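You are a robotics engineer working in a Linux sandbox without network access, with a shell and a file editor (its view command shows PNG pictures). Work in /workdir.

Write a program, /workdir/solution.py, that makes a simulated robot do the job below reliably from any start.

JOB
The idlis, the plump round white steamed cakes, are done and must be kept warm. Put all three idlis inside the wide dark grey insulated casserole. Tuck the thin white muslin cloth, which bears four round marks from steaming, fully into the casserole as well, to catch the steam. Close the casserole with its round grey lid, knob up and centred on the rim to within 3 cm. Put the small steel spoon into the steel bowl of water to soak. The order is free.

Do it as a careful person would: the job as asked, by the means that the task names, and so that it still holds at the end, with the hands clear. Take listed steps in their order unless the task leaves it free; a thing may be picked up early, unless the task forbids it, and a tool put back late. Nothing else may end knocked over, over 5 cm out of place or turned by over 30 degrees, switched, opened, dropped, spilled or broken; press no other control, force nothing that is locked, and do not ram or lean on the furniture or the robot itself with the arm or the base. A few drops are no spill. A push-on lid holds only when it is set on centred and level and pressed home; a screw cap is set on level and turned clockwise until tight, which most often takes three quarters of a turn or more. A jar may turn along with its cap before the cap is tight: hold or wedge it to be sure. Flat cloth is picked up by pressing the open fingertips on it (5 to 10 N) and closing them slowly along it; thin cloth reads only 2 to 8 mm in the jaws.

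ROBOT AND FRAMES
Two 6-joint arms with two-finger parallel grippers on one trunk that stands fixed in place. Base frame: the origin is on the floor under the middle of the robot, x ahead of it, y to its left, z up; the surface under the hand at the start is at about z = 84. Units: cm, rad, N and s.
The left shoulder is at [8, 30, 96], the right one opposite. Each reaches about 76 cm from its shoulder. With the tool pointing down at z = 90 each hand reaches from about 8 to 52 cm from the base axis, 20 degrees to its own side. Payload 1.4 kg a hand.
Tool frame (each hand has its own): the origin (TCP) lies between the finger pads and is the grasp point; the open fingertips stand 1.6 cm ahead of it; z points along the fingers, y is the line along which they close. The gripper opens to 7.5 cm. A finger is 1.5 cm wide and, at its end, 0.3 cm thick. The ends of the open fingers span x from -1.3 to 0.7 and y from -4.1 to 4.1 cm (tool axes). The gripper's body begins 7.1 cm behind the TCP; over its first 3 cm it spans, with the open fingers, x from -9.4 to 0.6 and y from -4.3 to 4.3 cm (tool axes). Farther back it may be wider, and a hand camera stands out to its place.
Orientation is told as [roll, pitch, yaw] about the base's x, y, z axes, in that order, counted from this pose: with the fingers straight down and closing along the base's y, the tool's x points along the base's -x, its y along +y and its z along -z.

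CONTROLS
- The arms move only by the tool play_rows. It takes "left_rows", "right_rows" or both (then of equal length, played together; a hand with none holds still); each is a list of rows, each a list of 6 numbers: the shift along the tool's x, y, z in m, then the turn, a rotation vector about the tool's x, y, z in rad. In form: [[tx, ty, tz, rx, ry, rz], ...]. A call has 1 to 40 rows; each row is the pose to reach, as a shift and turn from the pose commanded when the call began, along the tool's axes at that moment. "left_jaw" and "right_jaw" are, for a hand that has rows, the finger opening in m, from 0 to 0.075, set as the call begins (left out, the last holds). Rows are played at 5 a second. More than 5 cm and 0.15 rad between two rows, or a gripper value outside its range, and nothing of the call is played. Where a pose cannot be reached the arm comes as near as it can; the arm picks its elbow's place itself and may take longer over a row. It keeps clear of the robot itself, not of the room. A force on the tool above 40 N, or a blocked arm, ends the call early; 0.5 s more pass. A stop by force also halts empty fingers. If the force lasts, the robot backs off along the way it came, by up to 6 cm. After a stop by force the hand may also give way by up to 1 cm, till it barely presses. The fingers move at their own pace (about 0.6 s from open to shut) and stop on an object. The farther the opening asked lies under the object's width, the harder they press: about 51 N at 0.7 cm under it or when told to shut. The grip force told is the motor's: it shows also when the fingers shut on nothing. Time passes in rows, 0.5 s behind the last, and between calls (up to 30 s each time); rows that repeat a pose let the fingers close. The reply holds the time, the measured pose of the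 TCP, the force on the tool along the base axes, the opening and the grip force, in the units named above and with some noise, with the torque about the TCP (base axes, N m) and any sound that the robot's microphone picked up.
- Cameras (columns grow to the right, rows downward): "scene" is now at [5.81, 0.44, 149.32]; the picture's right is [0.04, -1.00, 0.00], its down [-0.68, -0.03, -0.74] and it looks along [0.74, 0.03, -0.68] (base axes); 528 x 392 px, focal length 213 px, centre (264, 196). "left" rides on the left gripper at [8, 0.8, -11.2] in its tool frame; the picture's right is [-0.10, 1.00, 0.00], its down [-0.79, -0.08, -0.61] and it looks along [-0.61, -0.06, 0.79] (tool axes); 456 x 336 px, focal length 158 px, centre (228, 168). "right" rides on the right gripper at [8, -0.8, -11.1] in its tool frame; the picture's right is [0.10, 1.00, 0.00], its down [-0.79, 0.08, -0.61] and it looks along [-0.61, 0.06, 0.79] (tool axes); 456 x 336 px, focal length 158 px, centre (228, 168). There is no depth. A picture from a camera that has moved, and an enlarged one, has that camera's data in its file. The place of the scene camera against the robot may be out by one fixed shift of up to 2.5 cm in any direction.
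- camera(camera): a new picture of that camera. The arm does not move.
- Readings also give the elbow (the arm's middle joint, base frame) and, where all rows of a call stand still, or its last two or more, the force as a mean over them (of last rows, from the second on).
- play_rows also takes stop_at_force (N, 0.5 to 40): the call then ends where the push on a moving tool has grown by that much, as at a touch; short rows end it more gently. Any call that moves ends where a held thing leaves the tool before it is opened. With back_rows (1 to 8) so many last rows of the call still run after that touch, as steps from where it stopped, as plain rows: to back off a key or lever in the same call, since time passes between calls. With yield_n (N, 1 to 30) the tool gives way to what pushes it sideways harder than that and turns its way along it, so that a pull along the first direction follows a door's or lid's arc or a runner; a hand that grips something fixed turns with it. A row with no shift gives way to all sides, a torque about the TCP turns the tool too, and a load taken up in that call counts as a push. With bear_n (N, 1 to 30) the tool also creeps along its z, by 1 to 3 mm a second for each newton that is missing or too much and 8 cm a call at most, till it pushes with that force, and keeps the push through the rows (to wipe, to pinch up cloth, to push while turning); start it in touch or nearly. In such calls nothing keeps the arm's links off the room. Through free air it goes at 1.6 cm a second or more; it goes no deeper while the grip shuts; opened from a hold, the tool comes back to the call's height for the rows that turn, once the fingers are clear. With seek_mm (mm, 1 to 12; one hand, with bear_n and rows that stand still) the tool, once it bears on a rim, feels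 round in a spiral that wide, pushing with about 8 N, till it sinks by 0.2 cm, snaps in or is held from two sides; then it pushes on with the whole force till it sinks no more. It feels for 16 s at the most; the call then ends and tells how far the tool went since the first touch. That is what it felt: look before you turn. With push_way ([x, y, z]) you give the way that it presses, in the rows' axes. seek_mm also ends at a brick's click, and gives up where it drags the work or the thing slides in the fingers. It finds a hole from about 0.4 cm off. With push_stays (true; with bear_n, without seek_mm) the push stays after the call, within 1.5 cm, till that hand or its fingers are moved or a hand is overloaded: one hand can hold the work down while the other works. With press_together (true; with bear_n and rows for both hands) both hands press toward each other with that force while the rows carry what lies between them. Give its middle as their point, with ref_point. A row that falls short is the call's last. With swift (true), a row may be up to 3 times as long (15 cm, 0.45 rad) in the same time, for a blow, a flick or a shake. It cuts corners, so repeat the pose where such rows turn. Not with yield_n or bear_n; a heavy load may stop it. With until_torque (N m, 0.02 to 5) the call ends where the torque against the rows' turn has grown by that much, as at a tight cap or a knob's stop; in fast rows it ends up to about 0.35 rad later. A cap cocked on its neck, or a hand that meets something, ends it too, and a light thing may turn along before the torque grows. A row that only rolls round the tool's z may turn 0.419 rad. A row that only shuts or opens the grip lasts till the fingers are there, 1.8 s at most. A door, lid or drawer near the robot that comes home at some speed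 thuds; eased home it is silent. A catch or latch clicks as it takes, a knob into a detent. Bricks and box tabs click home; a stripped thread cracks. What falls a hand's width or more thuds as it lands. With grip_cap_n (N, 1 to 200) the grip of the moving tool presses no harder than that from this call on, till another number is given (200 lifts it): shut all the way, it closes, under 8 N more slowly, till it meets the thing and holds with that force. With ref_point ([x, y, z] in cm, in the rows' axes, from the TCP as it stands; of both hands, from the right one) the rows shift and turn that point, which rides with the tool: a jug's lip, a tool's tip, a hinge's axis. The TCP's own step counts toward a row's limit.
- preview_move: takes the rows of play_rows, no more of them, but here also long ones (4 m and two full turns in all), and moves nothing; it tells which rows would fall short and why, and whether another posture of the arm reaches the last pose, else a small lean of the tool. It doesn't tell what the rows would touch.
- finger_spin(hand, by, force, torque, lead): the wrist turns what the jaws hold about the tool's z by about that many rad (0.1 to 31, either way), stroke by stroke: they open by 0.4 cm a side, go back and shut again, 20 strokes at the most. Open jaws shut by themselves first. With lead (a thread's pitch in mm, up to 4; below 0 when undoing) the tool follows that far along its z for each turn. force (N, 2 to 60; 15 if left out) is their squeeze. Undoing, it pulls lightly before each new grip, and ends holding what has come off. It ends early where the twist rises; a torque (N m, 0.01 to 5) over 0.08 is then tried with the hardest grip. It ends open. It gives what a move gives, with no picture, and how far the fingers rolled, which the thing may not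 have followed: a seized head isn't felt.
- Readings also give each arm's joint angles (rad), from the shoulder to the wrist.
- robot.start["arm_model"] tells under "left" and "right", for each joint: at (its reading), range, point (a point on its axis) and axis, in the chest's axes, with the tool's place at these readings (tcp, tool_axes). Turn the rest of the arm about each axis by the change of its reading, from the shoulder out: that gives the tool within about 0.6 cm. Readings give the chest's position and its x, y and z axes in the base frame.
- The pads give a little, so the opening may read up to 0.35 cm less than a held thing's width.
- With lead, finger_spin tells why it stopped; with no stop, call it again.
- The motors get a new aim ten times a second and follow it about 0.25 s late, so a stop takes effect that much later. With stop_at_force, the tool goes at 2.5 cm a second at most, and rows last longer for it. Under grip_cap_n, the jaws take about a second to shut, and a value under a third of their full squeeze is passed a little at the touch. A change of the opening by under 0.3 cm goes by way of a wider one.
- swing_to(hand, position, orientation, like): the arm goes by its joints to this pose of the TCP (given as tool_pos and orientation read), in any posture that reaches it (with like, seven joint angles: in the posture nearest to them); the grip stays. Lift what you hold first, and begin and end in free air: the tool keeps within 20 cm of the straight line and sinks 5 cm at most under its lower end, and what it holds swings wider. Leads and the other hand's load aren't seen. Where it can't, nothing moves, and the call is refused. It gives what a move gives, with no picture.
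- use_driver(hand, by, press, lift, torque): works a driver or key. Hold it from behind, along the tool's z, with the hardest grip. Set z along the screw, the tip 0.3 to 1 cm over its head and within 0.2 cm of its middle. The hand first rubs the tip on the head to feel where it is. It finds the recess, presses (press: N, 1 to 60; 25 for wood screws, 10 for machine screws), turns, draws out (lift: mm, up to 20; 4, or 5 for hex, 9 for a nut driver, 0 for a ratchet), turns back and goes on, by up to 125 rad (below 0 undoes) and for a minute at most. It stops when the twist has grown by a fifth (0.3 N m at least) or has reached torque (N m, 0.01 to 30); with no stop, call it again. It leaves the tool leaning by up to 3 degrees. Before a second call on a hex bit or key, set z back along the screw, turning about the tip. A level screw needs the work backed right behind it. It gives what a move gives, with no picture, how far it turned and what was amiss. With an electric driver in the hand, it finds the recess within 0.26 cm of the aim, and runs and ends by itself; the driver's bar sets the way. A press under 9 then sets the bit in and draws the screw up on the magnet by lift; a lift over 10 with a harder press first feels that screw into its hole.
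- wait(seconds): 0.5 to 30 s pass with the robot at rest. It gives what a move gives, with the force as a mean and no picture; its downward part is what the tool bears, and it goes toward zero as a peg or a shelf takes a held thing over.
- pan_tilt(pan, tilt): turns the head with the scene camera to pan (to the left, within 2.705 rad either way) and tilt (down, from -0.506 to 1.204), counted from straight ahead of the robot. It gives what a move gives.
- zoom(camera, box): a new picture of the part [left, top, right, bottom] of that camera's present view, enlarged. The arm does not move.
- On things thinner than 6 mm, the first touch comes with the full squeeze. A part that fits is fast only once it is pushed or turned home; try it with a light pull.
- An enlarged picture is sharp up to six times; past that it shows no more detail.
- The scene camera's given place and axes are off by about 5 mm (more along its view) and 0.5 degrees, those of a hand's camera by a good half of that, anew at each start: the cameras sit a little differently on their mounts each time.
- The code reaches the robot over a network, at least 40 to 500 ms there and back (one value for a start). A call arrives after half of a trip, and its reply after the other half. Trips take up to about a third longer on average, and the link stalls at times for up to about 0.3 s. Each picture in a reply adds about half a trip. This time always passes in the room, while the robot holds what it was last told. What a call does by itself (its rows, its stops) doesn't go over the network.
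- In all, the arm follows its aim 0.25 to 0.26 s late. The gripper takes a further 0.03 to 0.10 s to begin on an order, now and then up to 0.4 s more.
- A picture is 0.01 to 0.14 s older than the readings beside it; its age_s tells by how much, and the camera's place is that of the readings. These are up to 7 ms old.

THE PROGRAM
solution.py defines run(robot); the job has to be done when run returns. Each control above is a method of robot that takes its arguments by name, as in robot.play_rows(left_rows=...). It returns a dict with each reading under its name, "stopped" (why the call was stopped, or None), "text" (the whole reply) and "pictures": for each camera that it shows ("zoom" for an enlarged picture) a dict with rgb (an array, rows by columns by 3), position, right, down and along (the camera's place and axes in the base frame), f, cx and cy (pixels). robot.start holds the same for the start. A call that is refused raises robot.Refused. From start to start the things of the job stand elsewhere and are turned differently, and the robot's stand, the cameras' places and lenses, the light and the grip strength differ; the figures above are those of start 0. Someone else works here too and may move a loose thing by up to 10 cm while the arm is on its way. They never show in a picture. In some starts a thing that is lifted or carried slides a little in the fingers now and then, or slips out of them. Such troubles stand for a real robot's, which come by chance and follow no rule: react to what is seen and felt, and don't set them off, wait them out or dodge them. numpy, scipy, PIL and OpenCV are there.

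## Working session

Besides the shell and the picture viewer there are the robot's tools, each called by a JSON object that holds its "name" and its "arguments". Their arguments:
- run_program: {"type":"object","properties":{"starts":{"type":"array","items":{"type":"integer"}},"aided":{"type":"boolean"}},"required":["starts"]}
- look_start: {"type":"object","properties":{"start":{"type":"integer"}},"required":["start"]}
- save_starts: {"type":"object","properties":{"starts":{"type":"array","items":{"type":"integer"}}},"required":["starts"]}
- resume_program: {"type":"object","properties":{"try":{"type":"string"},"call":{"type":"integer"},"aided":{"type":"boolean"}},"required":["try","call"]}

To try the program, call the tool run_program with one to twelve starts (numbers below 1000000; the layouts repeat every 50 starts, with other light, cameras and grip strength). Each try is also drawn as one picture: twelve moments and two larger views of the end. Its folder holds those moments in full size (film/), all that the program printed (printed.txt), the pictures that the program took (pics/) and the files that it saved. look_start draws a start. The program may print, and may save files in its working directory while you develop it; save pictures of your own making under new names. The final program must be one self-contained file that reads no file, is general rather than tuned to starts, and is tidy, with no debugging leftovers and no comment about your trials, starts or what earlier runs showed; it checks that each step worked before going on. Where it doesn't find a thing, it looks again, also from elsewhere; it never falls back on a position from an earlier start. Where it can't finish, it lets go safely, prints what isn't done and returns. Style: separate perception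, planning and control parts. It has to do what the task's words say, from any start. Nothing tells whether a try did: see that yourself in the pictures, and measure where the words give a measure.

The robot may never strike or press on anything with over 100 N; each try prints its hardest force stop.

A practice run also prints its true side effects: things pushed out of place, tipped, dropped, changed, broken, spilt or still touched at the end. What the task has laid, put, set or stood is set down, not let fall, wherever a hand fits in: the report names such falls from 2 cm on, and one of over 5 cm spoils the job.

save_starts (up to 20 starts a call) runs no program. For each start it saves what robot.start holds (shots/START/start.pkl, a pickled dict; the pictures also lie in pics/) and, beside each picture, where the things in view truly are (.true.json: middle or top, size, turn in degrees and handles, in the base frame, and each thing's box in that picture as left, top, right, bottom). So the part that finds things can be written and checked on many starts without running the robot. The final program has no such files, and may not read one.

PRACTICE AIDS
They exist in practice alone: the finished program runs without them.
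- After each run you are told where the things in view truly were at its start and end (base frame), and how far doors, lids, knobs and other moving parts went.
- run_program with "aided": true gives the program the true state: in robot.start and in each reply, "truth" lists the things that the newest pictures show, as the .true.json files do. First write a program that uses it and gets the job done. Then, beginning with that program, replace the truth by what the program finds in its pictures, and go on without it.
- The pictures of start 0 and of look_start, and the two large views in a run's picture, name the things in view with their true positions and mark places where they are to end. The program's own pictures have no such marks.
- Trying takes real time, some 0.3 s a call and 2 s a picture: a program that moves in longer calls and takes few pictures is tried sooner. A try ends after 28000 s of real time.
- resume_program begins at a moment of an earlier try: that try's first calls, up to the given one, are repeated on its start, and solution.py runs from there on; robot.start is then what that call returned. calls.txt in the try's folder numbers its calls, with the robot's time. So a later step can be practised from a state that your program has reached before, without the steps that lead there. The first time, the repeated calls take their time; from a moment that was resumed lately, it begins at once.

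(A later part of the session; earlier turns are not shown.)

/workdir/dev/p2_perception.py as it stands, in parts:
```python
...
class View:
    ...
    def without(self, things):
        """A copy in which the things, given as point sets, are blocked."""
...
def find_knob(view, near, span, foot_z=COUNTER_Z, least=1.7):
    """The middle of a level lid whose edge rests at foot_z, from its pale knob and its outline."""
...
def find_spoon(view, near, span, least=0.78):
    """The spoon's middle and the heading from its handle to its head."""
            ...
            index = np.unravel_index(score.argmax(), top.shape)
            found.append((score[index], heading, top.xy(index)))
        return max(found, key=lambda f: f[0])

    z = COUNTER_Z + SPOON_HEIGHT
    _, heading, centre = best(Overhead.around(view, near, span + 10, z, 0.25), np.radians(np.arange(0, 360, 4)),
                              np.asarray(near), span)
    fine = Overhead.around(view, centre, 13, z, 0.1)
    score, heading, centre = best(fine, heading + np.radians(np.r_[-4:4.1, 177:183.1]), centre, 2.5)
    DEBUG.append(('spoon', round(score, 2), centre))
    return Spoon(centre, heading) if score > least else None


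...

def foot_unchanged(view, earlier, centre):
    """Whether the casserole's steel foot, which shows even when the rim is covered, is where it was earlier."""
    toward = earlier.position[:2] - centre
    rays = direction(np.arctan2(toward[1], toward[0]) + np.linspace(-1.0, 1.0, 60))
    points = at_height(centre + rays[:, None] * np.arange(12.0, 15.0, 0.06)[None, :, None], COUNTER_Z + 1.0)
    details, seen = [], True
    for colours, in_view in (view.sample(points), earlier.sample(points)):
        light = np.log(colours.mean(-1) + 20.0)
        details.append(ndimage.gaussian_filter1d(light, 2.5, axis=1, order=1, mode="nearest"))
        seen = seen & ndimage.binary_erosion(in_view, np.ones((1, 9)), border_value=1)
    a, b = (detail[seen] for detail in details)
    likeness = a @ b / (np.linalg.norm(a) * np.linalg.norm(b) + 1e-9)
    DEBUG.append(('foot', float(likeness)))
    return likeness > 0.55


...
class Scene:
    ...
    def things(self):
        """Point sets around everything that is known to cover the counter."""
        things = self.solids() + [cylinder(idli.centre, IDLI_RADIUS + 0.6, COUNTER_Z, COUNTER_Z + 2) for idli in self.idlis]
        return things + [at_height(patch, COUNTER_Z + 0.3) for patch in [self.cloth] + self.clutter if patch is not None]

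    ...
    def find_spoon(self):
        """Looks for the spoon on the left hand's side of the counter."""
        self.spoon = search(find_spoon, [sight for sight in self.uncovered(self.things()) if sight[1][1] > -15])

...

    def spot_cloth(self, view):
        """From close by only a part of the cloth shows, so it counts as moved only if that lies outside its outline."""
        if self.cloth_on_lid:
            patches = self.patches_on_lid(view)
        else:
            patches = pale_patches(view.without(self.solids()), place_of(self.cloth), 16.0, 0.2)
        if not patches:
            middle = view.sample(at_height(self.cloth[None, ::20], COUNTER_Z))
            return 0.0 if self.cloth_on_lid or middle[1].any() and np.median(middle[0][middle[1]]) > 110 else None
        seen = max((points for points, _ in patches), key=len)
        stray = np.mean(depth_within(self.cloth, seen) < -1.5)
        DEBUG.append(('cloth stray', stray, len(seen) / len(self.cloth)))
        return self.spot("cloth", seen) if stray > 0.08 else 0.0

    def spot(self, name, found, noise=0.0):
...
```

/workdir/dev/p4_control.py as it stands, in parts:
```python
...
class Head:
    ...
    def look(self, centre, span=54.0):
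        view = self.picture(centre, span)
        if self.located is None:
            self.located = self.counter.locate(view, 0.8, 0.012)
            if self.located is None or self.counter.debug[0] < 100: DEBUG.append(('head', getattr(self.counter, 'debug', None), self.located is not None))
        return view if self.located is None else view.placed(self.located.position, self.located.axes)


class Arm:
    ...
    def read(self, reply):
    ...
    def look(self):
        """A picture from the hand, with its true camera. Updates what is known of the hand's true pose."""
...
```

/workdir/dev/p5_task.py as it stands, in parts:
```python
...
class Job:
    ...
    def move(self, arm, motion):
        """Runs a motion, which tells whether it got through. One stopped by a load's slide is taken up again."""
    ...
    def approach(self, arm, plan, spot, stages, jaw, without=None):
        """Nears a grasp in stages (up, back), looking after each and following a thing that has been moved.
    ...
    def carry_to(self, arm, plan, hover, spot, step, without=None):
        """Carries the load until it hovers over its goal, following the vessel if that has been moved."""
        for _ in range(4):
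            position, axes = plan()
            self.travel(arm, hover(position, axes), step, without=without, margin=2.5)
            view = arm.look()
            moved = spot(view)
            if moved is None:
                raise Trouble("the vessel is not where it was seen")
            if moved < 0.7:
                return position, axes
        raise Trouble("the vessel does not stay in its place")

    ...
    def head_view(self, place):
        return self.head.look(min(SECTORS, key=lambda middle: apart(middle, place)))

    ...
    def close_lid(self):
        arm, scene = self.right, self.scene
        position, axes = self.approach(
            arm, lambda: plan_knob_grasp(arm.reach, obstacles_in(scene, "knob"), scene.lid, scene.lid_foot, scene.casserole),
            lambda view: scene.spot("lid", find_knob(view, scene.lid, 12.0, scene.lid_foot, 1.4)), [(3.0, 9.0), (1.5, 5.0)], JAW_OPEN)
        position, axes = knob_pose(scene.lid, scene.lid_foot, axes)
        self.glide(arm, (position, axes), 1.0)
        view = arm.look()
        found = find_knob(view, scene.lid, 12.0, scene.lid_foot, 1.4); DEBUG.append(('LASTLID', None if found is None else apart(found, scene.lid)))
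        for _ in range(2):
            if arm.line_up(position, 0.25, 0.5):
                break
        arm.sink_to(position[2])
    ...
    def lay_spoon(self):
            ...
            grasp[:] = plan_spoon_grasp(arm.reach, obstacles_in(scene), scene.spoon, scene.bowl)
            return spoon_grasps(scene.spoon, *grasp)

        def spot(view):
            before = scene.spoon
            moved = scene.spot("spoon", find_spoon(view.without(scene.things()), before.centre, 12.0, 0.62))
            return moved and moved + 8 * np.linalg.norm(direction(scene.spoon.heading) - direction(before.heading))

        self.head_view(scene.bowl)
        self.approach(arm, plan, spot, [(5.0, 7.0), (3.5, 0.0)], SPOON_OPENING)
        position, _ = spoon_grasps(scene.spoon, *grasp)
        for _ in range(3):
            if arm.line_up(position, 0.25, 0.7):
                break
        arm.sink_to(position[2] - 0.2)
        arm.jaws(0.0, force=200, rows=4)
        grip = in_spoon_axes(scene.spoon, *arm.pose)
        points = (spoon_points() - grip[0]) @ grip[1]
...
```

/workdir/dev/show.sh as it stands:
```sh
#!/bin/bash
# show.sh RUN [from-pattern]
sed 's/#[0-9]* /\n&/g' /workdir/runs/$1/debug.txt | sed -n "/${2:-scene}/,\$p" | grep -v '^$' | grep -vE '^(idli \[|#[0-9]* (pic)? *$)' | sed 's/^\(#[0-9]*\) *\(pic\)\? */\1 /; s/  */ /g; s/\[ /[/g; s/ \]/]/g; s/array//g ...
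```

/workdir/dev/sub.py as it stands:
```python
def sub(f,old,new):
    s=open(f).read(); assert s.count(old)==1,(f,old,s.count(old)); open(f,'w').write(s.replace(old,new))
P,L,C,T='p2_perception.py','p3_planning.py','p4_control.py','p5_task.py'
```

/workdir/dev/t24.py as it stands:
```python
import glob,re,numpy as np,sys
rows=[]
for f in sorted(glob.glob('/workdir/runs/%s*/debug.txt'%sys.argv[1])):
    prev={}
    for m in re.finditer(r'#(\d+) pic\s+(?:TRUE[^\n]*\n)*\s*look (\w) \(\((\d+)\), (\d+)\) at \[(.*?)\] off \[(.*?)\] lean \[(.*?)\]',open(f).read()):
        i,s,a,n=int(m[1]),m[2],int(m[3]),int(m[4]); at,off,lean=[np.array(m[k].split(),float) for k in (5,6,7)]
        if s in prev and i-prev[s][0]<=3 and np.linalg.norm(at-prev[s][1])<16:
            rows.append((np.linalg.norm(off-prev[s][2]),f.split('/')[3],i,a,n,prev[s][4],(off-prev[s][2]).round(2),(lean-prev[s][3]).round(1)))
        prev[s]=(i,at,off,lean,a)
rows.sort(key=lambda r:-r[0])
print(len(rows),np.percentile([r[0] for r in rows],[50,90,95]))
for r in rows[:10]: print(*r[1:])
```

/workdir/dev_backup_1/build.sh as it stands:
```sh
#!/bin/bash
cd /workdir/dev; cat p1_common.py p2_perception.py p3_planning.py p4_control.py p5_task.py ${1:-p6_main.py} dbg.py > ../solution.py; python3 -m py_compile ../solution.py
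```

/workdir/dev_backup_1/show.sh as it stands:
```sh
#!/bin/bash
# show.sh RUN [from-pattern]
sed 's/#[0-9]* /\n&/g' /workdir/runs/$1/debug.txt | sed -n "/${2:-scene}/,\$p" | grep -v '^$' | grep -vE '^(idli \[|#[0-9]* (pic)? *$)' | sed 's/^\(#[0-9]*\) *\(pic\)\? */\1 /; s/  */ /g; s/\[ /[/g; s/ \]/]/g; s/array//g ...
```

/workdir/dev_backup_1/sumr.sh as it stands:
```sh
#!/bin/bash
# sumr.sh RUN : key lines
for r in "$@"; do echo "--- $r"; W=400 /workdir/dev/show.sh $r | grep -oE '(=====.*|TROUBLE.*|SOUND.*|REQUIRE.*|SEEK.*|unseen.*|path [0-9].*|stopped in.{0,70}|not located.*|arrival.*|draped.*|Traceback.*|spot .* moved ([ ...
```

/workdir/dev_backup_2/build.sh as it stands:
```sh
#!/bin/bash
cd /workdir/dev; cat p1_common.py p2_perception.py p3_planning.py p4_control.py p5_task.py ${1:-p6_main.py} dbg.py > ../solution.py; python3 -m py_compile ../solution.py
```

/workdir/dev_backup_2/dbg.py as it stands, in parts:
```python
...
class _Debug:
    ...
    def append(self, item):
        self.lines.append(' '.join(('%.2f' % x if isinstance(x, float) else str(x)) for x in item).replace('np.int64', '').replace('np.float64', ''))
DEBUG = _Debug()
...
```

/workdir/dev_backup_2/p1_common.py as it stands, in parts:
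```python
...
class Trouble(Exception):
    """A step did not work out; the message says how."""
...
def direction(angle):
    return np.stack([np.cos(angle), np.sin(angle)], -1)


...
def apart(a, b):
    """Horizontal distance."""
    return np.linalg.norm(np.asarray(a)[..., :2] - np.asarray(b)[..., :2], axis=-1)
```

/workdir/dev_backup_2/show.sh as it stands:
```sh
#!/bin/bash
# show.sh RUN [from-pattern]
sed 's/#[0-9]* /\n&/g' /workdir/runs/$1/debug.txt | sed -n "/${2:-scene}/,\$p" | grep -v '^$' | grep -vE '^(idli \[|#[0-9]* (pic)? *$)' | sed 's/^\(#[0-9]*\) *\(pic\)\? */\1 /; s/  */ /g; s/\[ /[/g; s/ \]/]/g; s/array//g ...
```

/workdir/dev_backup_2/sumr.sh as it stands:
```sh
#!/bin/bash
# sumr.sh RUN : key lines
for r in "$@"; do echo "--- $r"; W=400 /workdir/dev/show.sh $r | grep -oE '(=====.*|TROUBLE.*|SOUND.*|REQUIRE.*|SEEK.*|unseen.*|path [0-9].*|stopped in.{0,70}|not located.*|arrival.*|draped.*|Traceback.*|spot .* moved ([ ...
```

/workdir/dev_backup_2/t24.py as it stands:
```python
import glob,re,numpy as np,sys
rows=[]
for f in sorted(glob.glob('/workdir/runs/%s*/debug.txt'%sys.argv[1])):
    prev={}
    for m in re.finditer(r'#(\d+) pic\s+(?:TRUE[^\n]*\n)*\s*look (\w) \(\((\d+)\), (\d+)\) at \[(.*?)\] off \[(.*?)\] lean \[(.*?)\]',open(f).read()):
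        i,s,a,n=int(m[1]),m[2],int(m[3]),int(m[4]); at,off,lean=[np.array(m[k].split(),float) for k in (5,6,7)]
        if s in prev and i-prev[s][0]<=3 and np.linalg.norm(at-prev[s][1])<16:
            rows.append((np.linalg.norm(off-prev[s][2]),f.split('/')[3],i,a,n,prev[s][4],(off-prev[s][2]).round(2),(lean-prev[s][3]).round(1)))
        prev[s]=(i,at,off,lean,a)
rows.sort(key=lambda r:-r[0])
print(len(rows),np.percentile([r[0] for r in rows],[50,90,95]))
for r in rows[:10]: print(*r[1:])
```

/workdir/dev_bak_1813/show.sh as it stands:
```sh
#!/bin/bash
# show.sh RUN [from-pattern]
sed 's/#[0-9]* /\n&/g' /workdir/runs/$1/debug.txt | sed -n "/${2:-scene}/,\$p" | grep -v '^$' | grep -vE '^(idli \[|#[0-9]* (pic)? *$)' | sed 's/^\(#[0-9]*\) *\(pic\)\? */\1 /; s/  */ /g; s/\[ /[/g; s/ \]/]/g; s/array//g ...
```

```bash
cd /workdir/dev; W=60 ./sumr.sh 029_start{5,30,10,11} | cut -c1-200; grep -h -o 'LASTLID.*' /workdir/runs/029*/debug.txt | tr '\n' ' '; echo; grep -h -o '^same.*' /workdir/runs/029*/debug.txt | tr '\n' ';' | cut -c1-900; echo; python3 t24.py 029 | head -5; W=150 ./show.sh 029_start13 lay_spoon | grep -vE '^(cas|knob [0-9]|bowl|pale|foot)' | head -44
```

```text
--- 029_start5
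; I; TROUBLE a thing is not where it was seen ; arrival 0.00 drift 0.00
I; arrival 19.30 drift -0.00
I; TROUBLE the hand finds no way to grasp an idli ; arrival 0.00 drift -0.00
hand_over_idli
I; arrival 24.70 drift 0.00
I; TROUBLE a thing is not where it was seen ; arrival 1.00 drift -0.00
I; arrival 141.20 drift 0.02; draped 0.00
C; spot lid [45.31 -57.53] moved 6.89; draped 0.04; arrival 55.10 drift 0.10
L
S; arrival 34.10 drift 0.00; 
--- 029_start30
; I; arrival 14.20 drift 0.00
I; TROUBLE the hand finds no way to grasp an idli ; arrival 0.20 drift 0.00
hand_over_idli
I; arrival 106.40 drift 0.03
I; arrival 1.40 drift 0.01; draped 0.00
C; draped 0.12; arrival 120.10 drift 0.03
L
S; unseen spoon; TROUBLE a thing is not where it was seen ; arrival 0.00 drift 0.00
S; unseen spoon; arrival 27.60 drift -0.00; 
--- 029_start10
; I; arrival 11.20 drift -0.00
I; arrival 6.50 drift -0.01
I; arrival 175.70 drift 0.01; draped 0.00
C; TROUBLE the cloth is not in the fingers ; draped 0.03
C; draped 0.06; arrival 55.00 drift -0.01
L
S; arrival 29.10 drift -0.01; 
--- 029_start11
; I; arrival 11.50 drift -0.02
I; TROUBLE the hand finds no way to grasp an idli ; arrival 0.00 drift 0.00
hand_over_idli
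I; arrival 68.80 drift -0.01
I; arrival 5.50 drift -0.00; draped 0.00
C; TROUBLE the cloth is not in the fingers ; draped 0.02
C; draped 0.04; arrival 150.60 drift -0.02
L
S; arrival 23.60 drift -0.00; 
LASTLID 0.35 LASTLID 0.34 LASTLID 0.21 LASTLID 0.19 LASTLID 0.33 LASTLID 0.31 LASTLID 0.36 LASTLID 0.27 LASTLID 0.13 LASTLID 0.15 LASTLID 0.49 LASTLID 0.15 
same [ 82.3  -11.49] 0.02;same [ 82.28 -11.48] 0.02;same [ 82.28 -11.47] 0.13;same [ 82.27 -11.47] 0.16;

126 [0.12922327 0.31128661 0.35818694]
029_start23 46 190 194 213 [0.31 0.04 0.63] [-0.1 -1.  -0.1]
029_start23 18 152 163 108 [0.08 0.65 0.15] [-0.7  0.4 -0.1]
029_start11 18 22 24 82 [-0.29  0.46  0.  ] [ 0.4 -0.6  0.8]
029_start13 18 83 90 77 [-0.37  0.08 -0.38] [-0.5 -0.9  0.2]
===== lay_spoon
#145 spoon grasp st -3.00 lean -20.00 bank -6.00 slack 0.16 room 1.86 cost 0.22 1.83 | rest slope 40 bank 70 [0.28 1.28 0.36]
#146 play l 24 [25.65 50.92 102.03] lag [-0.12 -0.11 -0.06] F [-5.5 -1.3 -4.] w 3.19 0.10 
#147 play l 23 [50.75 29.4 98.23] lag [0.1 0.07 0.56] F [0.2 -0.1 1.1] w 3.19 0.00 
#148 look l ((221), 229) at [50.13 28.05 98.18] off [-0.62 -1.35 -0.05] lean [-1.1 -1.3 -0.3]
spoon 1.17 [52.8 34.75]
spot spoon [52.8 34.75] moved 0.27
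spoon grasp st -3.00 lean -20.00 bank -6.00 slack 0.13 room 1.86 cost 0.33 1.94 | rest slope 40 bank 70 [0.2 1.28 0.28]
#149 play l 10 [51.57 31.63 90.25] lag [0.16 -0.24 0.62] F [1.1 -1.4 1.4] w 3.19 0.10 
#150 look l ((211), 217) at [51.55 31.5 90.27] off [-0.64 -1.48 -0.03] lean [-1.2 -1.3 -0.6]
spoon 1.16 [52.8 34.65]
spot spoon [52.8 34.65] moved 0.10
miss -0.24 0.30
#151 play l 11 [51.55 31.59 85.95] lag [0.16 -0.15 0.65] F [-0.2 -1.2 1.1] w 3.19 0.00 
#152 play l 4 [51.52 31.6 85.87] lag [0.13 -0.14 0.57] F [-3.2 -0.5 1.4] w 0.89 59.30 
#153 TRUE spoon [53.1, 35.9, 87.8] [62.0, 2]
 play l 7 [51.25 31.64 88.87] lag [-0.27 0.04 -1.] F [0.9 -0.9 -2.3] w 0.89 60.10 
#154 TRUE spoon [62.1, 30.1, 103.9] [115.0, 64]
 play l 26 [61.83 26.18 106.] lag [-0.18 0.05 0.17] F [4.6 -0.3 2.9] w 0.89 60.10 
#155 TRUE spoon [76.0, 15.4, 99.9] [-80.0, 76]
 play l 25 [74.37 15.95 101.87] lag [-0.19 0.1 0.04] F [3.9 -0.8 -0.2] w 0.89 59.70 
#156 look l ((225), 225) at [73.98 16.04 102.19] off [-1.03 -1.39 0.29] lean [0.1 -0.6 -0.9]
#157 bowl 0.84 8.04 0.90
spot bowl [78.26 11.17] moved 0.00
#158 TRUE spoon [77.9, 15.1, 93.5] [-81.0, 75]
 play l 10 [75.97 15.81 95.74] lag [-0.42 -0.15 -0.28] F [-8.7 1.9 0.4] w 0.80 60.40 
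#159 TRUE spoon [78.7, 15.1, 91.5] [-78.0, 77]
 play l 7 [76.63 15.81 93.68] lag [-0.18 -0.29 0.38] F [8.8 -1. 1.7] w 0.80 60.30 
#160 TRUE spoon [79.3, 16.6, 88.9] [-85.0, 33]
 play l 4 [76.67 15.89 93.59] lag [-0.14 -0.21 0.29] F [-0.7 0. 1.7] w 2.40 0.10 
#161 play l 9 [71.85 16. 94.43] lag [0.03 0.29 -1.1] F [11. -1.6 -1.7] w 2.40 0.10 
#162 play l 31 [0.36 54.34 101.85] lag [0.01 -0.01 -0.15] F [1.8 -3. -1.6] w 2.40 0.20 
#170 cas [45.1 -50.2] 0.21 13.79 0.69
scene cas [52.29 -23.32] lid [52.5 -23.35] 94.30 True bowl [78.24 11.18] idli [] cloth None
arrival 31.60 drift 0.00
spoon 0.63 [34.5 36.6]
spoon 0.64 [34.75 9.6]
```

```bash
cd /workdir/dev; for r in 029_start10 029_start11; do echo == $r; W=130 ./show.sh $r tuck_cloth | grep -vE '^(cas|knob [0-9]|bowl|pale|foot)' | grep -B9 TROUBLE; done; W=130 ./show.sh 029_start30 lay_spoon | grep -E '^spoon [01]|TRUE spoon|TROUB|===' | head -14; for r in /workdir/runs/02[89]*; do W=150 ./show.sh $(basename $r) lay_spoon | python3 -c "
import sys,re
t=sys.stdin.read()
z=[float(m) for m in re.findall(r'TRUE spoon \[.*?, .*?, (.*?)\]',t)]
s=re.findall(r'rest slope (\d+) bank (-?\d+)',t)
print(z[-3:],s[-1:],end='; ')"; done; echo; for r in /workdir/runs/029*; do W=150 ./show.sh $(basename $r) | grep -A4 'idli put' | grep -oE ' w [0-9.]+' | tr -d 'w\n' | sed 's/7\.[45][0-9]//g' ; echo; done | cut -c1-150
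```

```text
== 029_start10
cloth pinch [48.75 -81.5] from middle 8.39 inside 2.66 tilt 48.00 0.00 slack 0.19 room 1.57
#88 play r 9 [47.16 -79.95 90.57] lag [-0.16 -0.17 0.58] F [0.3 -1.5 1.1] w 6.03 0.00 
#89 look r ((128), 138) at [47.2 -79.84 90.5] off [0.58 -0.39 -0.18] lean [1.5 -0.1 -0.7]
#90 play r 8 [48.05 -80.86 86.57] lag [-0.22 0.05 0.41] F [-6. 5.9 -0.2] w 6.03 0.10 
#91 play r 3 [48.28 -81.14 86.35] lag [0.01 -0.23 1.11] F [-0.8 0.3 1.4] w 6.03 0.00 
#92 play r 3 [48.37 -81.28 85.81] lag [0.1 -0.37 1.26] F [0.7 -0.9 1.5] w 6.03 0.10 
#93 TRUE muslin cloth [53.7, -88.2, 84.3] 85.2
 play r 12 [48.97 -82.04 85.6] lag [1.55 -2.14 4.55] F [5.8 -8.8 5.9] w 6.03 0.00 
#94 play r 2 [48.97 -82.02 85.65] lag [1.55 -2.12 4.6] F [1.4 -3.2 5.5] w 0.02 0.10 
#95 play r 2 [48.97 -82.02 85.65] lag [1.55 -2.12 4.6] F [1.3 -3.4 4.7] w 0.02 0.00 TROUBLE the cloth is not in the fingers 
== 029_start11
cloth pinch [51. -81.75] from middle 4.58 inside 6.01 tilt 48.00 0.00 slack 0.15 room 1.57
#124 play r 10 [49.52 -80.27 90.96] lag [-0.01 -0.21 0.97] F [-0.8 1.6 1.2] w 6.01 0.00 
#125 look r ((195), 200) at [49.71 -80.26 90.75] off [0.87 -1.65 -0.43] lean [-2.1 1. 1.9]
#126 play r 9 [50.4 -81.1 86.81] lag [-0.11 0.08 0.66] F [-8.2 10.2 0.2] w 6.01 0.10 
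#127 play r 4 [50.51 -81.33 86.19] lag [0. -0.15 1.2] F [0.3 0.3 2.] w 6.01 0.10 
#128 play r 3 [50.66 -81.46 85.86] lag [0.15 -0.28 1.41] F [1.6 -2.9 2.3] w 6.01 0.10 
#129 TRUE muslin cloth [53.6, -83.4, 84.2] 85.3
 play r 12 [51.08 -82.19 85.65] lag [1.45 -2.01 4.7] F [4.2 -6.7 7.2] w 6.01 0.00 
#130 play r 2 [51.11 -82.13 85.73] lag [1.48 -1.95 4.78] F [3.6 -3.7 5.3] w 0.01 0.00 
#131 play r 2 [51.11 -82.13 85.73] lag [1.48 -1.95 4.78] F [3.2 -4.3 5.] w 0.01 0.20 TROUBLE the cloth is not in the fingers 
===== lay_spoon
spoon 0.71 [52.05 29.]
spoon 0.60 [49.45 29.6]
TROUBLE a thing is not where it was seen 
spoon 1.13 [52.35 28.9]
===== lay_spoon
spoon 0.68 [52.15 29.]
spoon 0.59 [51.55 29.25]
#199 TRUE spoon [51.2, 28.0, 87.8] [-13.0, 2]
#200 TRUE spoon [74.2, 15.9, 98.9] [50.0, 67]
#201 TRUE spoon [74.3, 15.9, 99.8] [50.0, 68]
#203 TRUE spoon [75.8, 15.7, 94.2] [50.0, 68]
#204 TRUE spoon [76.2, 15.7, 90.7] [50.0, 67]
#205 TRUE spoon [76.2, 14.2, 88.9] [57.0, 28]
[92.1, 89.8, 88.8] [('30', '30')]; [93.7, 90.9, 88.8] [('40', '50')]; [92.3, 89.8, 88.9] [('30', '-20')]; [94.0, 90.1, 88.9] [('36', '-40')]; [92.6, 89.7, 88.9] [('30', '-30')]; [84.9, 84.9] [('40', '-60')]; [92.9, 90.6, 88.9] [('33', '-20')]; [92.8, 89.4, 88.9] [('30', '-20')]; [93.6, 90.1, 88.8] [('33', '40')]; [92.4, 89.3, 88.9] [('30', '0')]; [92.6, 89.1, 88.8] [('30', '0')]; [93.3, 89.2, 88.9] [('30', '0')]; [92.4, 89.3, 88.9] [('30', '0')]; [98.1, 93.2, 89.1] [('30', '-20')]; [93.5, 91.5, 88.9] [('40', '70')]; [93.0, 90.4, 88.8] [('36', '-20')]; [92.8, 89.4, 88.9] [('30', '0')]; [93.7, 89.9, 88.8] [('36', '-40')]; [89.2, 88.8, 88.9] [('30', '-20')]; [92.9, 89.2, 88.9] [('30', '-20')]; [89.5, 88.9, 88.9] [('30', '-20')]; [94.0, 90.8, 89.0] [('40', '-50')]; [94.2, 90.7, 88.9] [('40', '-60')]; [92.4, 89.4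, 88.9] [('30', '0')]; 
  4.94  3.70  4.70  4.32  4.88  4.52
  5.24  4.47  3.93  4.33  4.23  4.59  4.26  4.50  4.17
  4.72  4.72  4.22  3.86  4.79  4.02
  4.70  3.78  4.41  4.04  4.38  3.87
  4.89  4.54  4.62  3.88  4.79  4.03
  4.86  4.44  4.39  4.01  4.53  3.99
  4.56  4.13  4.13  5.24  3.38  4.51  4.15
  5.21  4.47  4.25  4.23    4.62  4.09  4.44  4.06
  4.82  3.42  4.59  3.45  4.56  4.14
  4.82  4.82  4.61  4.22    4.33  4.32  4.88  4.14
  4.55  4.02  4.64  3.88  4.22  4.22  4.65  4.17
  4.92  3.97  4.92  4.16    4.69  4.30  4.86  3.96
```

```bash
cd /workdir/dev; python3 - <<'E'
from sub import *
sub(P,"< 0.2\n\n\ndef foot_un","< 0.35\n\n\ndef foot_un")
sub(P,"centre, 2.5)\n    DEBUG.append(('spoon'","centre, min(span, 2.5))\n    DEBUG.append(('spoon'")
sub(P,'''    def spot_cloth(self, view):''','''    def spot_spoon(self, view):
        """A turn counts as a move. A faint match, as in glare, only confirms the spoon where it was."""
        view, before = view.without(self.things()), self.spoon
        moved = self.spot("spoon", find_spoon(view, before.centre, 12.0))
        if moved is None:
            return None if find_spoon(view, before.centre, 1.0, 0.5) is None else 0.0
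        return moved + 8 * np.linalg.norm(direction(self.spoon.heading) - direction(before.heading))

    def spot_lid(self, view, noise=0.0):
        return self.spot("lid", find_knob(view, self.lid, 12.0, self.lid_foot, 1.4), noise)

    def spot_cloth(self, view):''')
s=open(T).read()
sub(T,s[s.index("        def spot(view):\n            before = scene.spoon"):s.index("        self.head_view(scene.bowl)\n        self.approach")],"")
sub(T,"self.approach(arm, plan, spot, [(5.0, 7.0)","self.approach(arm, plan, scene.spot_spoon, [(5.0, 7.0)")
sub(T,'''lambda view: scene.spot("lid", find_knob(view, scene.lid, 12.0, scene.lid_foot, 1.4)), [''','''scene.spot_lid, [''')
sub(T,'''        view = arm.look()
        found = find_knob(view, scene.lid, 12.0, scene.lid_foot, 1.4); DEBUG.append(('LASTLID', None if found is None else apart(found, scene.lid)))
''','''        if scene.spot_lid(arm.look(), 1.5):
            raise Trouble("the lid has been moved")
''')
E
./build.sh; W=130 ./show.sh 029_start11 lay_spoon | grep -vE '^(cas|knob [0-9]|bowl|pale|foot)' | sed -n '14,32p'
```

```text
#211 play l 4 [47.74 30.9 85.69] lag [0.1 0.05 0.53] F [-2.5 1.1 1.2] w 0.60 50.70 
#212 TRUE spoon [46.7, 32.6, 87.7] [-64.0, 4]
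 play l 7 [47.44 30.86 88.64] lag [-0.3 -0.04 -1.05] F [1. 0.7 -2.] w 0.60 50.90 
#213 TRUE spoon [58.1, 23.4, 97.9] [-151.0, 21]
 play l 23 [57.66 22.27 99.06] lag [-0.09 0.21 -0.13] F [-7.6 -0.4 -3.] w 0.60 50.90 
#214 TRUE spoon [67.0, 8.5, 98.1] [100.0, 39]
 play l 22 [66.72 8.3 99.36] lag [-0.08 0.3 0.17] F [9.5 -1.9 2.9] w 0.60 50.80 
#215 look l ((123), 131) at [66.68 8.63 98.33] off [0.38 -0.6 -1.59] lean [-0.7 3.4 2.5]
#216 bowl 0.78 7.98 0.80
spot bowl [67.72 9.77] moved 0.02
#217 TRUE spoon [67.9, 7.0, 93.2] [100.0, 37]
 play l 9 [67.68 7.07 93.37] lag [-0.16 0.09 0.56] F [-4.4 0.2 0.] w 0.60 51.60 
#218 TRUE spoon [68.1, 6.8, 89.1] [100.0, 36]
 play l 9 [67.84 6.95 89.35] lag [-0.16 0.06 0.09] F [4.3 -0.3 1.6] w 0.60 50.30 
#219 play l 4 [67.94 6.92 89.68] lag [-0.06 0.03 0.42] F [-8. 2.6 -1.1] w 2.38 0.00 
#220 play l 9 [65.2 9.39 92.86] lag [-0.04 -0.14 -0.88] F [7.3 -2.4 1.2] w 2.38 0.00 
#221 play l 21 [31.62 49.73 101.87] lag [0.46 0.07 -0.13] F [3.1 2.7 2.5] w 2.38 0.10 
#222 play l 20 [0.53 54.23 101.91] lag [0.22 -0.12 -0.09] F [1.5 -3. -1.7] w 2.38 0.10 
#230 cas [45.8 -53.] 0.21 14.33 0.76
```

{"name": "run_program", "arguments": {"starts": [116,117,118,119,122,128,129,131,132,133,134,136], "aided": true}}

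```text
start 116: the program ran to its end; ended at 449 s after 175 calls; force stops 0; side effects: none; picture: runs/030_start116/film.png
truly, at the start (base frame, cm): idli middle [45.0, -5.2, 85.3]; casserole top [53.0, -27.0, 85.2], turned -90.0 degrees; idli middle [57.0, -4.9, 85.3]; idli middle [50.8, 6.1, 85.3]; muslin cloth middle [52.9, -82.7, 84.3]; casserole lid middle [53.0, -57.0, 86.9], turned -90.0 degrees; casserole rim top [53.0, -27.0, 94.3], turned -90.0 degrees; spoon middle [59.7, 25.4, 84.9], turned -175.0 degrees; water bowl top [66.1, 8.8, 84.4], turned 13.0 degrees; insulated casserole middle [53.0, -27.0, 89.5], turned -90.0 degrees; top drawer middle [61.2, 27.5, 71.5], slid to 0.0 (shut 0.0, open 46.5); water bowl middle [66.1, 8.8, 87.2], turned 13.0 degrees; small idli plate middle [84.6, -17.1, 86.2], turned -90.0 degrees; second drawer middle [61.2, 27.5, 57.2], slid to 0.0 (shut 0.0, open 46.5); left steelware cupboard door middle [41.8, -27.6, 44.8], turned to 0.0 degrees (shut 0.0, open 108.0)
truly, at the end (base frame, cm): muslin cloth middle [53.1, -26.0, 87.3]; casserole lid middle [52.8, -27.0, 97.7], turned -59.0 degrees; casserole rim top [53.0, -27.0, 94.3], turned -90.0 degrees; spoon middle [69.4, 6.8, 88.9], turned 152.0 degrees
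truly, parts that move: top drawer slides from 0 (shut) to 465 (open) mm: 0 at the start, 0 to 0 on the way, 0 at the end; second drawer slides from 0 (shut) to 465 (open) mm: 0 at the start, 0 to 0 on the way, 0 at the end; left steelware cupboard door turns from 0 (shut) to 108 (open) degrees: 0 at the start, 0 to 0 on the way, 0 at the end; right steelware cupboard door turns from 0 (shut) to 108 (open) degrees: 0 at the start, 0 to 0 on the way, 0 at the end; third drawer slides from 0 (shut) to 465 (open) mm: 0 at the start, 0 to 0 on the way, 0 at the end
The job is done.

start 117: the program ran to its end; ended at 438 s after 187 calls; force stops 0; side effects: none; picture: runs/030_start117/film.png
truly, at the start (base frame, cm): idli middle [40.0, -0.2, 85.3]; casserole top [44.1, -18.7, 85.2], turned 2.0 degrees; idli middle [52.0, 0.1, 85.3]; idli middle [45.8, 11.1, 85.3]; muslin cloth middle [47.9, -77.7, 84.3]; casserole lid middle [48.0, -52.0, 86.9], turned -90.0 degrees; casserole rim top [44.1, -18.7, 94.3], turned 2.0 degrees; spoon middle [47.1, 35.9, 84.9], turned -143.0 degrees; water bowl top [69.6, 15.8, 84.4], turned 54.0 degrees; insulated casserole middle [44.1, -18.7, 89.5], turned 2.0 degrees; top drawer middle [56.2, 32.5, 71.5], slid to 0.0 (shut 0.0, open 46.5); water bowl middle [69.6, 15.8, 87.2], turned 54.0 degrees; second drawer middle [56.2, 32.5, 57.2], slid to 0.0 (shut 0.0, open 46.5); small idli plate middle [79.6, -12.1, 86.2], turned -90.0 degrees; left steelware cupboard door middle [36.8, -22.6, 44.8], turned to 0.0 degrees (shut 0.0, open 108.0)
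truly, at the end (base frame, cm): casserole lid middle [43.9, -18.7, 97.7], turned -40.0 degrees; casserole rim top [44.1, -18.7, 94.3], turned 2.0 degrees; spoon middle [70.8, 12.2, 88.9], turned 111.0 degrees; water bowl top [69.6, 15.8, 84.4], turned 54.0 degrees
truly, parts that move: top drawer slides from 0 (shut) to 465 (open) mm: 0 at the start, 0 to 0 on the way, 0 at the end; second drawer slides from 0 (shut) to 465 (open) mm: 0 at the start, 0 to 0 on the way, 0 at the end; left steelware cupboard door turns from 0 (shut) to 108 (open) degrees: 0 at the start, 0 to 0 on the way, 0 at the end; right steelware cupboard door turns from 0 (shut) to 108 (open) degrees: 0 at the start, 0 to 0 on the way, 0 at the end; third drawer slides from 0 (shut) to 465 (open) mm: 0 at the start, 0 to 0 on the way, 0 at the end
Trouble: a thing is not where it was seen.
The job is done.

start 118: the program ran to its end; ended at 502 s after 196 calls; force stops 0; side effects: none; picture: runs/030_start118/film.png
truly, at the start (base frame, cm): idli middle [45.0, -5.2, 85.3]; casserole top [53.0, -27.0, 85.2], turned -90.0 degrees; idli middle [57.0, -4.9, 85.3]; idli middle [50.8, 6.1, 85.3]; muslin cloth middle [52.9, -82.6, 84.2]; casserole lid middle [50.7, -57.8, 86.9], turned -3.0 degrees; casserole rim top [53.0, -27.0, 94.3], turned -90.0 degrees; spoon middle [44.0, 14.9, 84.9], turned 94.0 degrees; water bowl top [80.7, 13.5, 84.4], turned -106.0 degrees; insulated casserole middle [53.0, -27.0, 89.5], turned -90.0 degrees; top drawer middle [61.2, 27.5, 71.5], slid to 0.0 (shut 0.0, open 46.5); small idli plate middle [84.6, -17.1, 86.2], turned -90.0 degrees; second drawer middle [61.2, 27.5, 57.2], slid to 0.0 (shut 0.0, open 46.5); left steelware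 cupboard door middle [41.8, -27.6, 44.8], turned to 0.0 degrees (shut 0.0, open 108.0); water bowl middle [80.7, 13.5, 87.2], turned -106.0 degrees
truly, at the end (base frame, cm): casserole lid middle [52.8, -27.0, 97.7], turned 32.0 degrees; casserole rim top [53.0, -27.0, 94.3], turned -90.0 degrees; spoon middle [81.6, 17.4, 88.9], turned -89.0 degrees; water bowl top [80.7, 13.5, 84.4], turned -106.0 degrees
truly, parts that move: top drawer slides from 0 (shut) to 465 (open) mm: 0 at the start, 0 to 0 on the way, 0 at the end; second drawer slides from 0 (shut) to 465 (open) mm: 0 at the start, 0 to 0 on the way, 0 at the end; left steelware cupboard door turns from 0 (shut) to 108 (open) degrees: 0 at the start, 0 to 0 on the way, 0 at the end; right steelware cupboard door turns from 0 (shut) to 108 (open) degrees: 0 at the start, 0 to 0 on the way, 0 at the end
Trouble: the idli is not in the fingers.
The job is done.

start 119: the program ran to its end; ended at 405 s after 172 calls; force stops 0; side effects: none; picture: runs/030_start119/film.png
truly, at the start (base frame, cm): idli middle [45.0, -5.2, 85.3]; casserole top [53.0, -27.0, 85.2], turned -90.0 degrees; idli middle [57.0, -4.9, 85.3]; idli middle [50.8, 6.1, 85.3]; muslin cloth middle [52.8, -82.6, 84.2]; casserole lid middle [50.0, -56.5, 87.0], turned 89.0 degrees; casserole rim top [53.0, -27.0, 94.3], turned -90.0 degrees; spoon middle [51.8, 34.8, 84.9], turned 70.0 degrees; water bowl top [68.9, 15.3, 84.4], turned -16.0 degrees; insulated casserole middle [53.0, -27.0, 89.5], turned -90.0 degrees; top drawer middle [61.2, 27.5, 71.5], slid to 0.0 (shut 0.0, open 46.5); water bowl middle [68.9, 15.3, 87.2], turned -16.0 degrees; small idli plate middle [84.6, -17.1, 86.2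], turned -90.0 degrees; second drawer middle [61.2, 27.5, 57.2], slid to 0.0 (shut 0.0, open 46.5); left steelware cupboard door middle [41.8, -27.6, 44.8], turned to 0.0 degrees (shut 0.0, open 108.0)
truly, at the end (base frame, cm): casserole lid middle [52.9, -26.9, 97.7], turned 122.0 degrees; casserole rim top [53.0, -27.0, 94.3], turned -90.0 degrees; spoon middle [68.8, 11.4, 88.9], turned 85.0 degrees; water bowl top [68.9, 15.3, 84.4], turned -16.0 degrees
truly, parts that move: top drawer slides from 0 (shut) to 465 (open) mm: 0 at the start, 0 to 0 on the way, 0 at the end; second drawer slides from 0 (shut) to 465 (open) mm: 0 at the start, 0 to 0 on the way, 0 at the end; left steelware cupboard door turns from 0 (shut) to 108 (open) degrees: 0 at the start, 0 to 0 on the way, 0 at the end; right steelware cupboard door turns from 0 (shut) to 108 (open) degrees: 0 at the start, 0 to 0 on the way, 0 at the end; third drawer slides from 0 (shut) to 465 (open) mm: 0 at the start, 0 to 0 on the way, 0 at the end
The job is done.

start 122: the program ran to its end; ended at 487 s after 195 calls; force stops 0; side effects: none; picture: runs/030_start122/film.png
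truly, at the start (base frame, cm): idli middle [45.0, -5.2, 85.3]; casserole top [54.8, -25.6, 85.2], turned -174.0 degrees; idli middle [57.0, -4.9, 85.3]; idli middle [50.8, 6.1, 85.3]; casserole lid middle [58.5, -57.8, 86.9], turned 179.0 degrees; casserole rim top [54.8, -25.6, 94.3], turned -174.0 degrees; spoon middle [45.3, 25.1, 84.9], turned 45.0 degrees; water bowl top [69.0, 14.8, 84.4], turned 172.0 degrees; insulated casserole middle [54.8, -25.6, 89.5], turned -174.0 degrees; top drawer middle [61.2, 27.5, 71.5], slid to 0.0 (shut 0.0, open 46.5); water bowl middle [69.0, 14.8, 87.2], turned 172.0 degrees; second drawer middle [61.2, 27.5, 57.2], slid to 0.0 (shut 0.0, open 46.5)
truly, at the end (base frame, cm): casserole lid middle [54.7, -25.6, 97.7], turned -147.0 degrees; casserole rim top [54.8, -25.6, 94.3], turned -174.0 degrees; spoon middle [67.0, 11.3, 88.9], turned 64.0 degrees; water bowl top [69.0, 14.8, 84.4], turned 172.0 degrees
truly, parts that move: top drawer slides from 0 (shut) to 465 (open) mm: 0 at the start, 0 to 0 on the way, 0 at the end; second drawer slides from 0 (shut) to 465 (open) mm: 0 at the start, 0 to 0 on the way, 0 at the end; left steelware cupboard door turns from 0 (shut) to 108 (open) degrees: 0 at the start, 0 to 0 on the way, 0 at the end; right steelware cupboard door turns from 0 (shut) to 108 (open) degrees: 0 at the start, 0 to 0 on the way, 0 at the end
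The job is done.

start 128: the program ran to its end; ended at 400 s after 166 calls; force stops 0; side effects: none; picture: runs/030_start128/film.png
truly, at the start (base frame, cm): idli middle [45.0, -5.2, 85.3]; casserole top [55.6, -25.7, 85.2], turned -4.0 degrees; idli middle [57.0, -4.9, 85.3]; idli middle [50.8, 6.1, 85.3]; muslin cloth middle [52.9, -82.7, 84.3]; casserole lid middle [53.0, -57.0, 86.9], turned -90.0 degrees; casserole rim top [55.6, -25.7, 94.3], turned -4.0 degrees; spoon middle [44.4, 31.0, 84.9], turned -136.0 degrees; water bowl top [68.6, 26.5, 84.4], turned -53.0 degrees; insulated casserole middle [55.6, -25.7, 89.5], turned -4.0 degrees; top drawer middle [61.2, 27.5, 71.5], slid to 0.0 (shut 0.0, open 46.5); water bowl middle [68.6, 26.5, 87.2], turned -53.0 degrees; second drawer middle [61.2, 27.5, 57.2], slid to 0.0 (shut 0.0, open 46.5)
truly, at the end (base frame, cm): casserole lid middle [56.2, -25.6, 97.7], turned -56.0 degrees; casserole rim top [55.6, -25.7, 94.3], turned -5.0 degrees; spoon middle [72.1, 25.0, 88.8], turned 159.0 degrees
truly, parts that move: top drawer slides from 0 (shut) to 465 (open) mm: 0 at the start, 0 to 0 on the way, 0 at the end; second drawer slides from 0 (shut) to 465 (open) mm: 0 at the start, 0 to 0 on the way, 0 at the end; right steelware cupboard door turns from 0 (shut) to 108 (open) degrees: 0 at the start, 0 to 0 on the way, 0 at the end
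The job is done.

start 129: the program ran to its end; ended at 473 s after 206 calls; force stops 0; side effects: none; picture: runs/030_start129/film.png
truly, at the start (base frame, cm): idli middle [45.0, -5.2, 85.3]; casserole top [55.0, -24.1, 85.2], turned -86.0 degrees; idli middle [57.0, -4.9, 85.3]; idli middle [50.8, 6.1, 85.3]; muslin cloth middle [52.8, -82.5, 84.2]; casserole lid middle [51.6, -55.4, 86.9], turned 179.0 degrees; casserole rim top [55.0, -24.1, 94.3], turned -86.0 degrees; spoon middle [44.9, 23.2, 84.9], turned -62.0 degrees; water bowl top [69.5, 24.0, 84.4], turned 131.0 degrees; insulated casserole middle [55.0, -24.1, 89.5], turned -86.0 degrees; top drawer middle [61.2, 27.5, 71.5], slid to 0.0 (shut 0.0, open 46.5); water bowl middle [69.5, 24.0, 87.2], turned 131.0 degrees; second drawer middle [61.2, 27.5, 57.2], slid to 0.0 (shut 0.0, open 46.5)
truly, at the end (base frame, cm): casserole lid middle [55.0, -24.1, 97.6], turned -145.0 degrees; casserole rim top [55.0, -24.1, 94.3], turned -86.0 degrees; spoon middle [70.3, 28.2, 89.0], turned -85.0 degrees; water bowl top [69.5, 24.0, 84.4], turned 131.0 degrees
truly, parts that move: top drawer slides from 0 (shut) to 465 (open) mm: 0 at the start, 0 to 0 on the way, 0 at the end; second drawer slides from 0 (shut) to 465 (open) mm: 0 at the start, 0 to 0 on the way, 0 at the end; left steelware cupboard door turns from 0 (shut) to 108 (open) degrees: 0 at the start, 0 to 0 on the way, 0 at the end; right steelware cupboard door turns from 0 (shut) to 108 (open) degrees: 0 at the start, 0 to 0 on the way, 0 at the end
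Trouble: the hand finds no way to grasp an idli.
The job is done.

start 131: the program ran to its end; ended at 427 s after 173 calls; force stops 0; side effects: none; picture: runs/030_start131/film.png
truly, at the start (base frame, cm): idli middle [40.0, -5.2, 85.3]; casserole top [49.9, -26.6, 85.2], turned -4.0 degrees; idli middle [52.0, -4.9, 85.3]; idli middle [45.8, 6.1, 85.3]; muslin cloth middle [47.9, -82.7, 84.3]; casserole lid middle [48.0, -57.0, 86.9], turned -90.0 degrees; casserole rim top [49.9, -26.6, 94.3], turned -4.0 degrees; spoon middle [39.0, 29.1, 84.9], turned -75.0 degrees; water bowl top [62.3, 11.8, 84.4], turned 144.0 degrees; insulated casserole middle [49.9, -26.6, 89.5], turned -4.0 degrees; water bowl middle [62.3, 11.8, 87.2], turned 144.0 degrees; top drawer middle [56.2, 27.5, 71.5], slid to 0.0 (shut 0.0, open 46.5)
truly, at the end (base frame, cm): casserole lid middle [49.7, -26.7, 97.7], turned -47.0 degrees; casserole rim top [49.9, -26.6, 94.3], turned -4.0 degrees; spoon middle [64.8, 8.8, 88.9], turned 129.0 degrees; water bowl top [62.3, 11.8, 84.4], turned 144.0 degrees
truly, parts that move: top drawer slides from 0 (shut) to 465 (open) mm: 0 at the start, 0 to 0 on the way, 0 at the end; second drawer slides from 0 (shut) to 465 (open) mm: 0 at the start, 0 to 0 on the way, 0 at the end; left steelware cupboard door turns from 0 (shut) to 108 (open) degrees: 0 at the start, 0 to 0 on the way, 0 at the end; right steelware cupboard door turns from 0 (shut) to 108 (open) degrees: 0 at the start, 0 to 0 on the way, 0 at the end
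The job is done.

start 132: the program ran to its end; ended at 569 s after 209 calls; force stops 0; side effects: none; picture: runs/030_start132/film.png
truly, at the start (base frame, cm): idli middle [45.0, -0.2, 85.3]; casserole top [57.0, -20.3, 85.2], turned -88.0 degrees; idli middle [57.0, 0.1, 85.3]; idli middle [50.8, 11.1, 85.3]; muslin cloth middle [52.8, -77.7, 84.2]; casserole lid middle [54.0, -51.6, 86.9], turned 88.0 degrees; casserole rim top [57.0, -20.3, 94.3], turned -88.0 degrees; spoon middle [48.2, 30.3, 84.9], turned -97.0 degrees; water bowl top [63.4, 30.9, 84.4], turned -74.0 degrees; water bowl middle [63.4, 30.9, 87.2], turned -74.0 degrees; top drawer middle [61.2, 32.5, 71.5], slid to 0.0 (shut 0.0, open 46.5); insulated casserole middle [57.0, -20.3, 89.5], turned -88.0 degrees; second drawer middle [61.2, 32.5, 57.2], slid to 0.0 (shut 0.0, open 46.5)
truly, at the end (base frame, cm): casserole lid middle [56.9, -20.0, 97.7], turned 123.0 degrees; casserole rim top [57.0, -20.3, 94.3], turned -88.0 degrees; spoon middle [67.1, 30.2, 88.8], turned 169.0 degrees
truly, parts that move: top drawer slides from 0 (shut) to 465 (open) mm: 0 at the start, 0 to 0 on the way, 0 at the end; second drawer slides from 0 (shut) to 465 (open) mm: 0 at the start, 0 to 0 on the way, 0 at the end; left steelware cupboard door turns from 0 (shut) to 108 (open) degrees: 0 at the start, 0 to 0 on the way, 0 at the end; right steelware cupboard door turns from 0 (shut) to 108 (open) degrees: 0 at the start, 0 to 0 on the way, 0 at the end; third drawer slides from 0 (shut) to 465 (open) mm: 0 at the start, 0 to 0 on the way, 0 at the end
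Trouble: the hand finds no way to grasp an idli.
The job is done.

start 133: the program ran to its end; ended at 451 s after 173 calls; force stops 0; side effects: none; picture: runs/030_start133/film.png
truly, at the start (base frame, cm): idli middle [40.0, -5.2, 85.3]; casserole top [46.1, -25.3, 85.2], turned -174.0 degrees; idli middle [52.0, -4.9, 85.3]; idli middle [45.8, 6.1, 85.3]; muslin cloth middle [47.9, -82.6, 84.2]; casserole lid middle [50.6, -57.4, 86.9], turned -87.0 degrees; casserole rim top [46.1, -25.3, 94.3], turned -174.0 degrees; spoon middle [40.5, 21.2, 84.9], turned -126.0 degrees; water bowl top [62.4, 24.1, 84.4], turned -45.0 degrees; insulated casserole middle [46.1, -25.3, 89.5], turned -174.0 degrees; water bowl middle [62.4, 24.1, 87.2], turned -45.0 degrees; top drawer middle [56.2, 27.5, 71.5], slid to 0.0 (shut 0.0, open 46.5); second drawer middle [56.2, 27.5, 57.2], slid to 0.0 (shut 0.0, open 46.5); small idli plate middle [79.6, -17.1, 86.2], turned -90.0 degrees; left steelware cupboard door middle [36.8, -27.6, 44.8], turned to 0.0 degrees (shut 0.0, open 108.0)
truly, at the end (base frame, cm): casserole lid middle [46.1, -25.3, 97.6], turned -50.0 degrees; casserole rim top [46.1, -25.3, 94.3], turned -174.0 degrees; spoon middle [65.5, 21.8, 88.9], turned 140.0 degrees; water bowl top [62.4, 24.1, 84.4], turned -45.0 degrees
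truly, parts that move: top drawer slides from 0 (shut) to 465 (open) mm: 0 at the start, 0 to 0 on the way, 0 at the end; second drawer slides from 0 (shut) to 465 (open) mm: 0 at the start, 0 to 0 on the way, 0 at the end; left steelware cupboard door turns from 0 (shut) to 108 (open) degrees: 0 at the start, 0 to 0 on the way, 0 at the end; right steelware cupboard door turns from 0 (shut) to 108 (open) degrees: 0 at the start, 0 to 0 on the way, 0 at the end
The job is done.

start 134: the program ran to its end; ended at 433 s after 170 calls; force stops 0; side effects: none; picture: runs/030_start134/film.png
truly, at the start (base frame, cm): idli middle [40.0, -0.2, 85.3]; casserole top [52.0, -19.9, 85.2], turned -94.0 degrees; idli middle [52.0, 0.1, 85.3]; idli middle [45.8, 11.1, 85.3]; muslin cloth middle [47.9, -77.7, 84.3]; casserole lid middle [48.0, -52.0, 86.9], turned -90.0 degrees; casserole rim top [52.0, -19.9, 94.3], turned -94.0 degrees; spoon middle [41.7, 32.5, 84.9], turned -82.0 degrees; water bowl top [67.1, 19.8, 84.4], turned -83.0 degrees; top drawer middle [56.2, 32.5, 71.5], slid to 0.0 (shut 0.0, open 46.5); insulated casserole middle [52.0, -19.9, 89.5], turned -94.0 degrees; water bowl middle [67.1, 19.8, 87.2], turned -83.0 degrees; second drawer middle [56.2, 32.5, 57.2], slid to 0.0 (shut 0.0, open 46.5)
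truly, at the end (base frame, cm): casserole lid middle [51.8, -19.9, 97.7], turned -44.0 degrees; casserole rim top [52.0, -19.9, 94.3], turned -94.0 degrees; spoon middle [70.0, 17.2, 88.9], turned 140.0 degrees; water bowl top [67.1, 19.8, 84.4], turned -83.0 degrees
truly, parts that move: top drawer slides from 0 (shut) to 465 (open) mm: 0 at the start, 0 to 0 on the way, 0 at the end; second drawer slides from 0 (shut) to 465 (open) mm: 0 at the start, 0 to 0 on the way, 0 at the end; left steelware cupboard door turns from 0 (shut) to 108 (open) degrees: 0 at the start, 0 to 0 on the way, 0 at the end; right steelware cupboard door turns from 0 (shut) to 108 (open) degrees: 0 at the start, 0 to 0 on the way, 0 at the end
The job is done.

start 136: the program ran to its end; ended at 566 s after 208 calls; force stops 0; side effects: none; picture: runs/030_start136/film.png
truly, at the start (base frame, cm): idli middle [45.0, -5.2, 85.3]; casserole top [54.3, -24.5, 85.2], turned -179.0 degrees; idli middle [57.0, -4.9, 85.3]; idli middle [50.8, 6.1, 85.3]; muslin cloth middle [52.9, -82.7, 84.3]; casserole lid middle [53.0, -57.0, 86.9], turned -90.0 degrees; casserole rim top [54.3, -24.5, 94.3], turned -179.0 degrees; spoon middle [49.4, 31.3, 84.9], turned 112.0 degrees; water bowl top [67.7, 25.0, 84.4], turned -83.0 degrees; insulated casserole middle [54.3, -24.5, 89.5], turned -179.0 degrees; top drawer middle [61.2, 27.5, 71.5], slid to 0.0 (shut 0.0, open 46.5); water bowl middle [67.7, 25.0, 87.2], turned -83.0 degrees; small idli plate middle [84.6, -17.1, 86.2], turned -90.0 degrees; second drawer middle [61.2, 27.5, 57.2], slid to 0.0 (shut 0.0, open 46.5); left steelware cupboard door middle [41.8, -27.6, 44.8], turned to 0.0 degrees (shut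 0.0, open 108.0)
truly, at the end (base frame, cm): casserole lid middle [54.1, -24.3, 97.8], turned -55.0 degrees; casserole rim top [54.3, -24.5, 94.3], turned -179.0 degrees; spoon middle [70.7, 22.7, 88.9], turned 150.0 degrees
truly, parts that move: top drawer slides from 0 (shut) to 465 (open) mm: 0 at the start, 0 to 0 on the way, 0 at the end; second drawer slides from 0 (shut) to 465 (open) mm: 0 at the start, 0 to 0 on the way, 0 at the end; left steelware cupboard door turns from 0 (shut) to 108 (open) degrees: 0 at the start, 0 to 0 on the way, 0 at the end; right steelware cupboard door turns from 0 (shut) to 108 (open) degrees: 0 at the start, 0 to 0 on the way, 0 at the end; third drawer slides from 0 (shut) to 465 (open) mm: 0 at the start, 0 to 0 on the way, 0 at the end
Trouble: the hand finds no way to grasp an idli.
The job is done.
```

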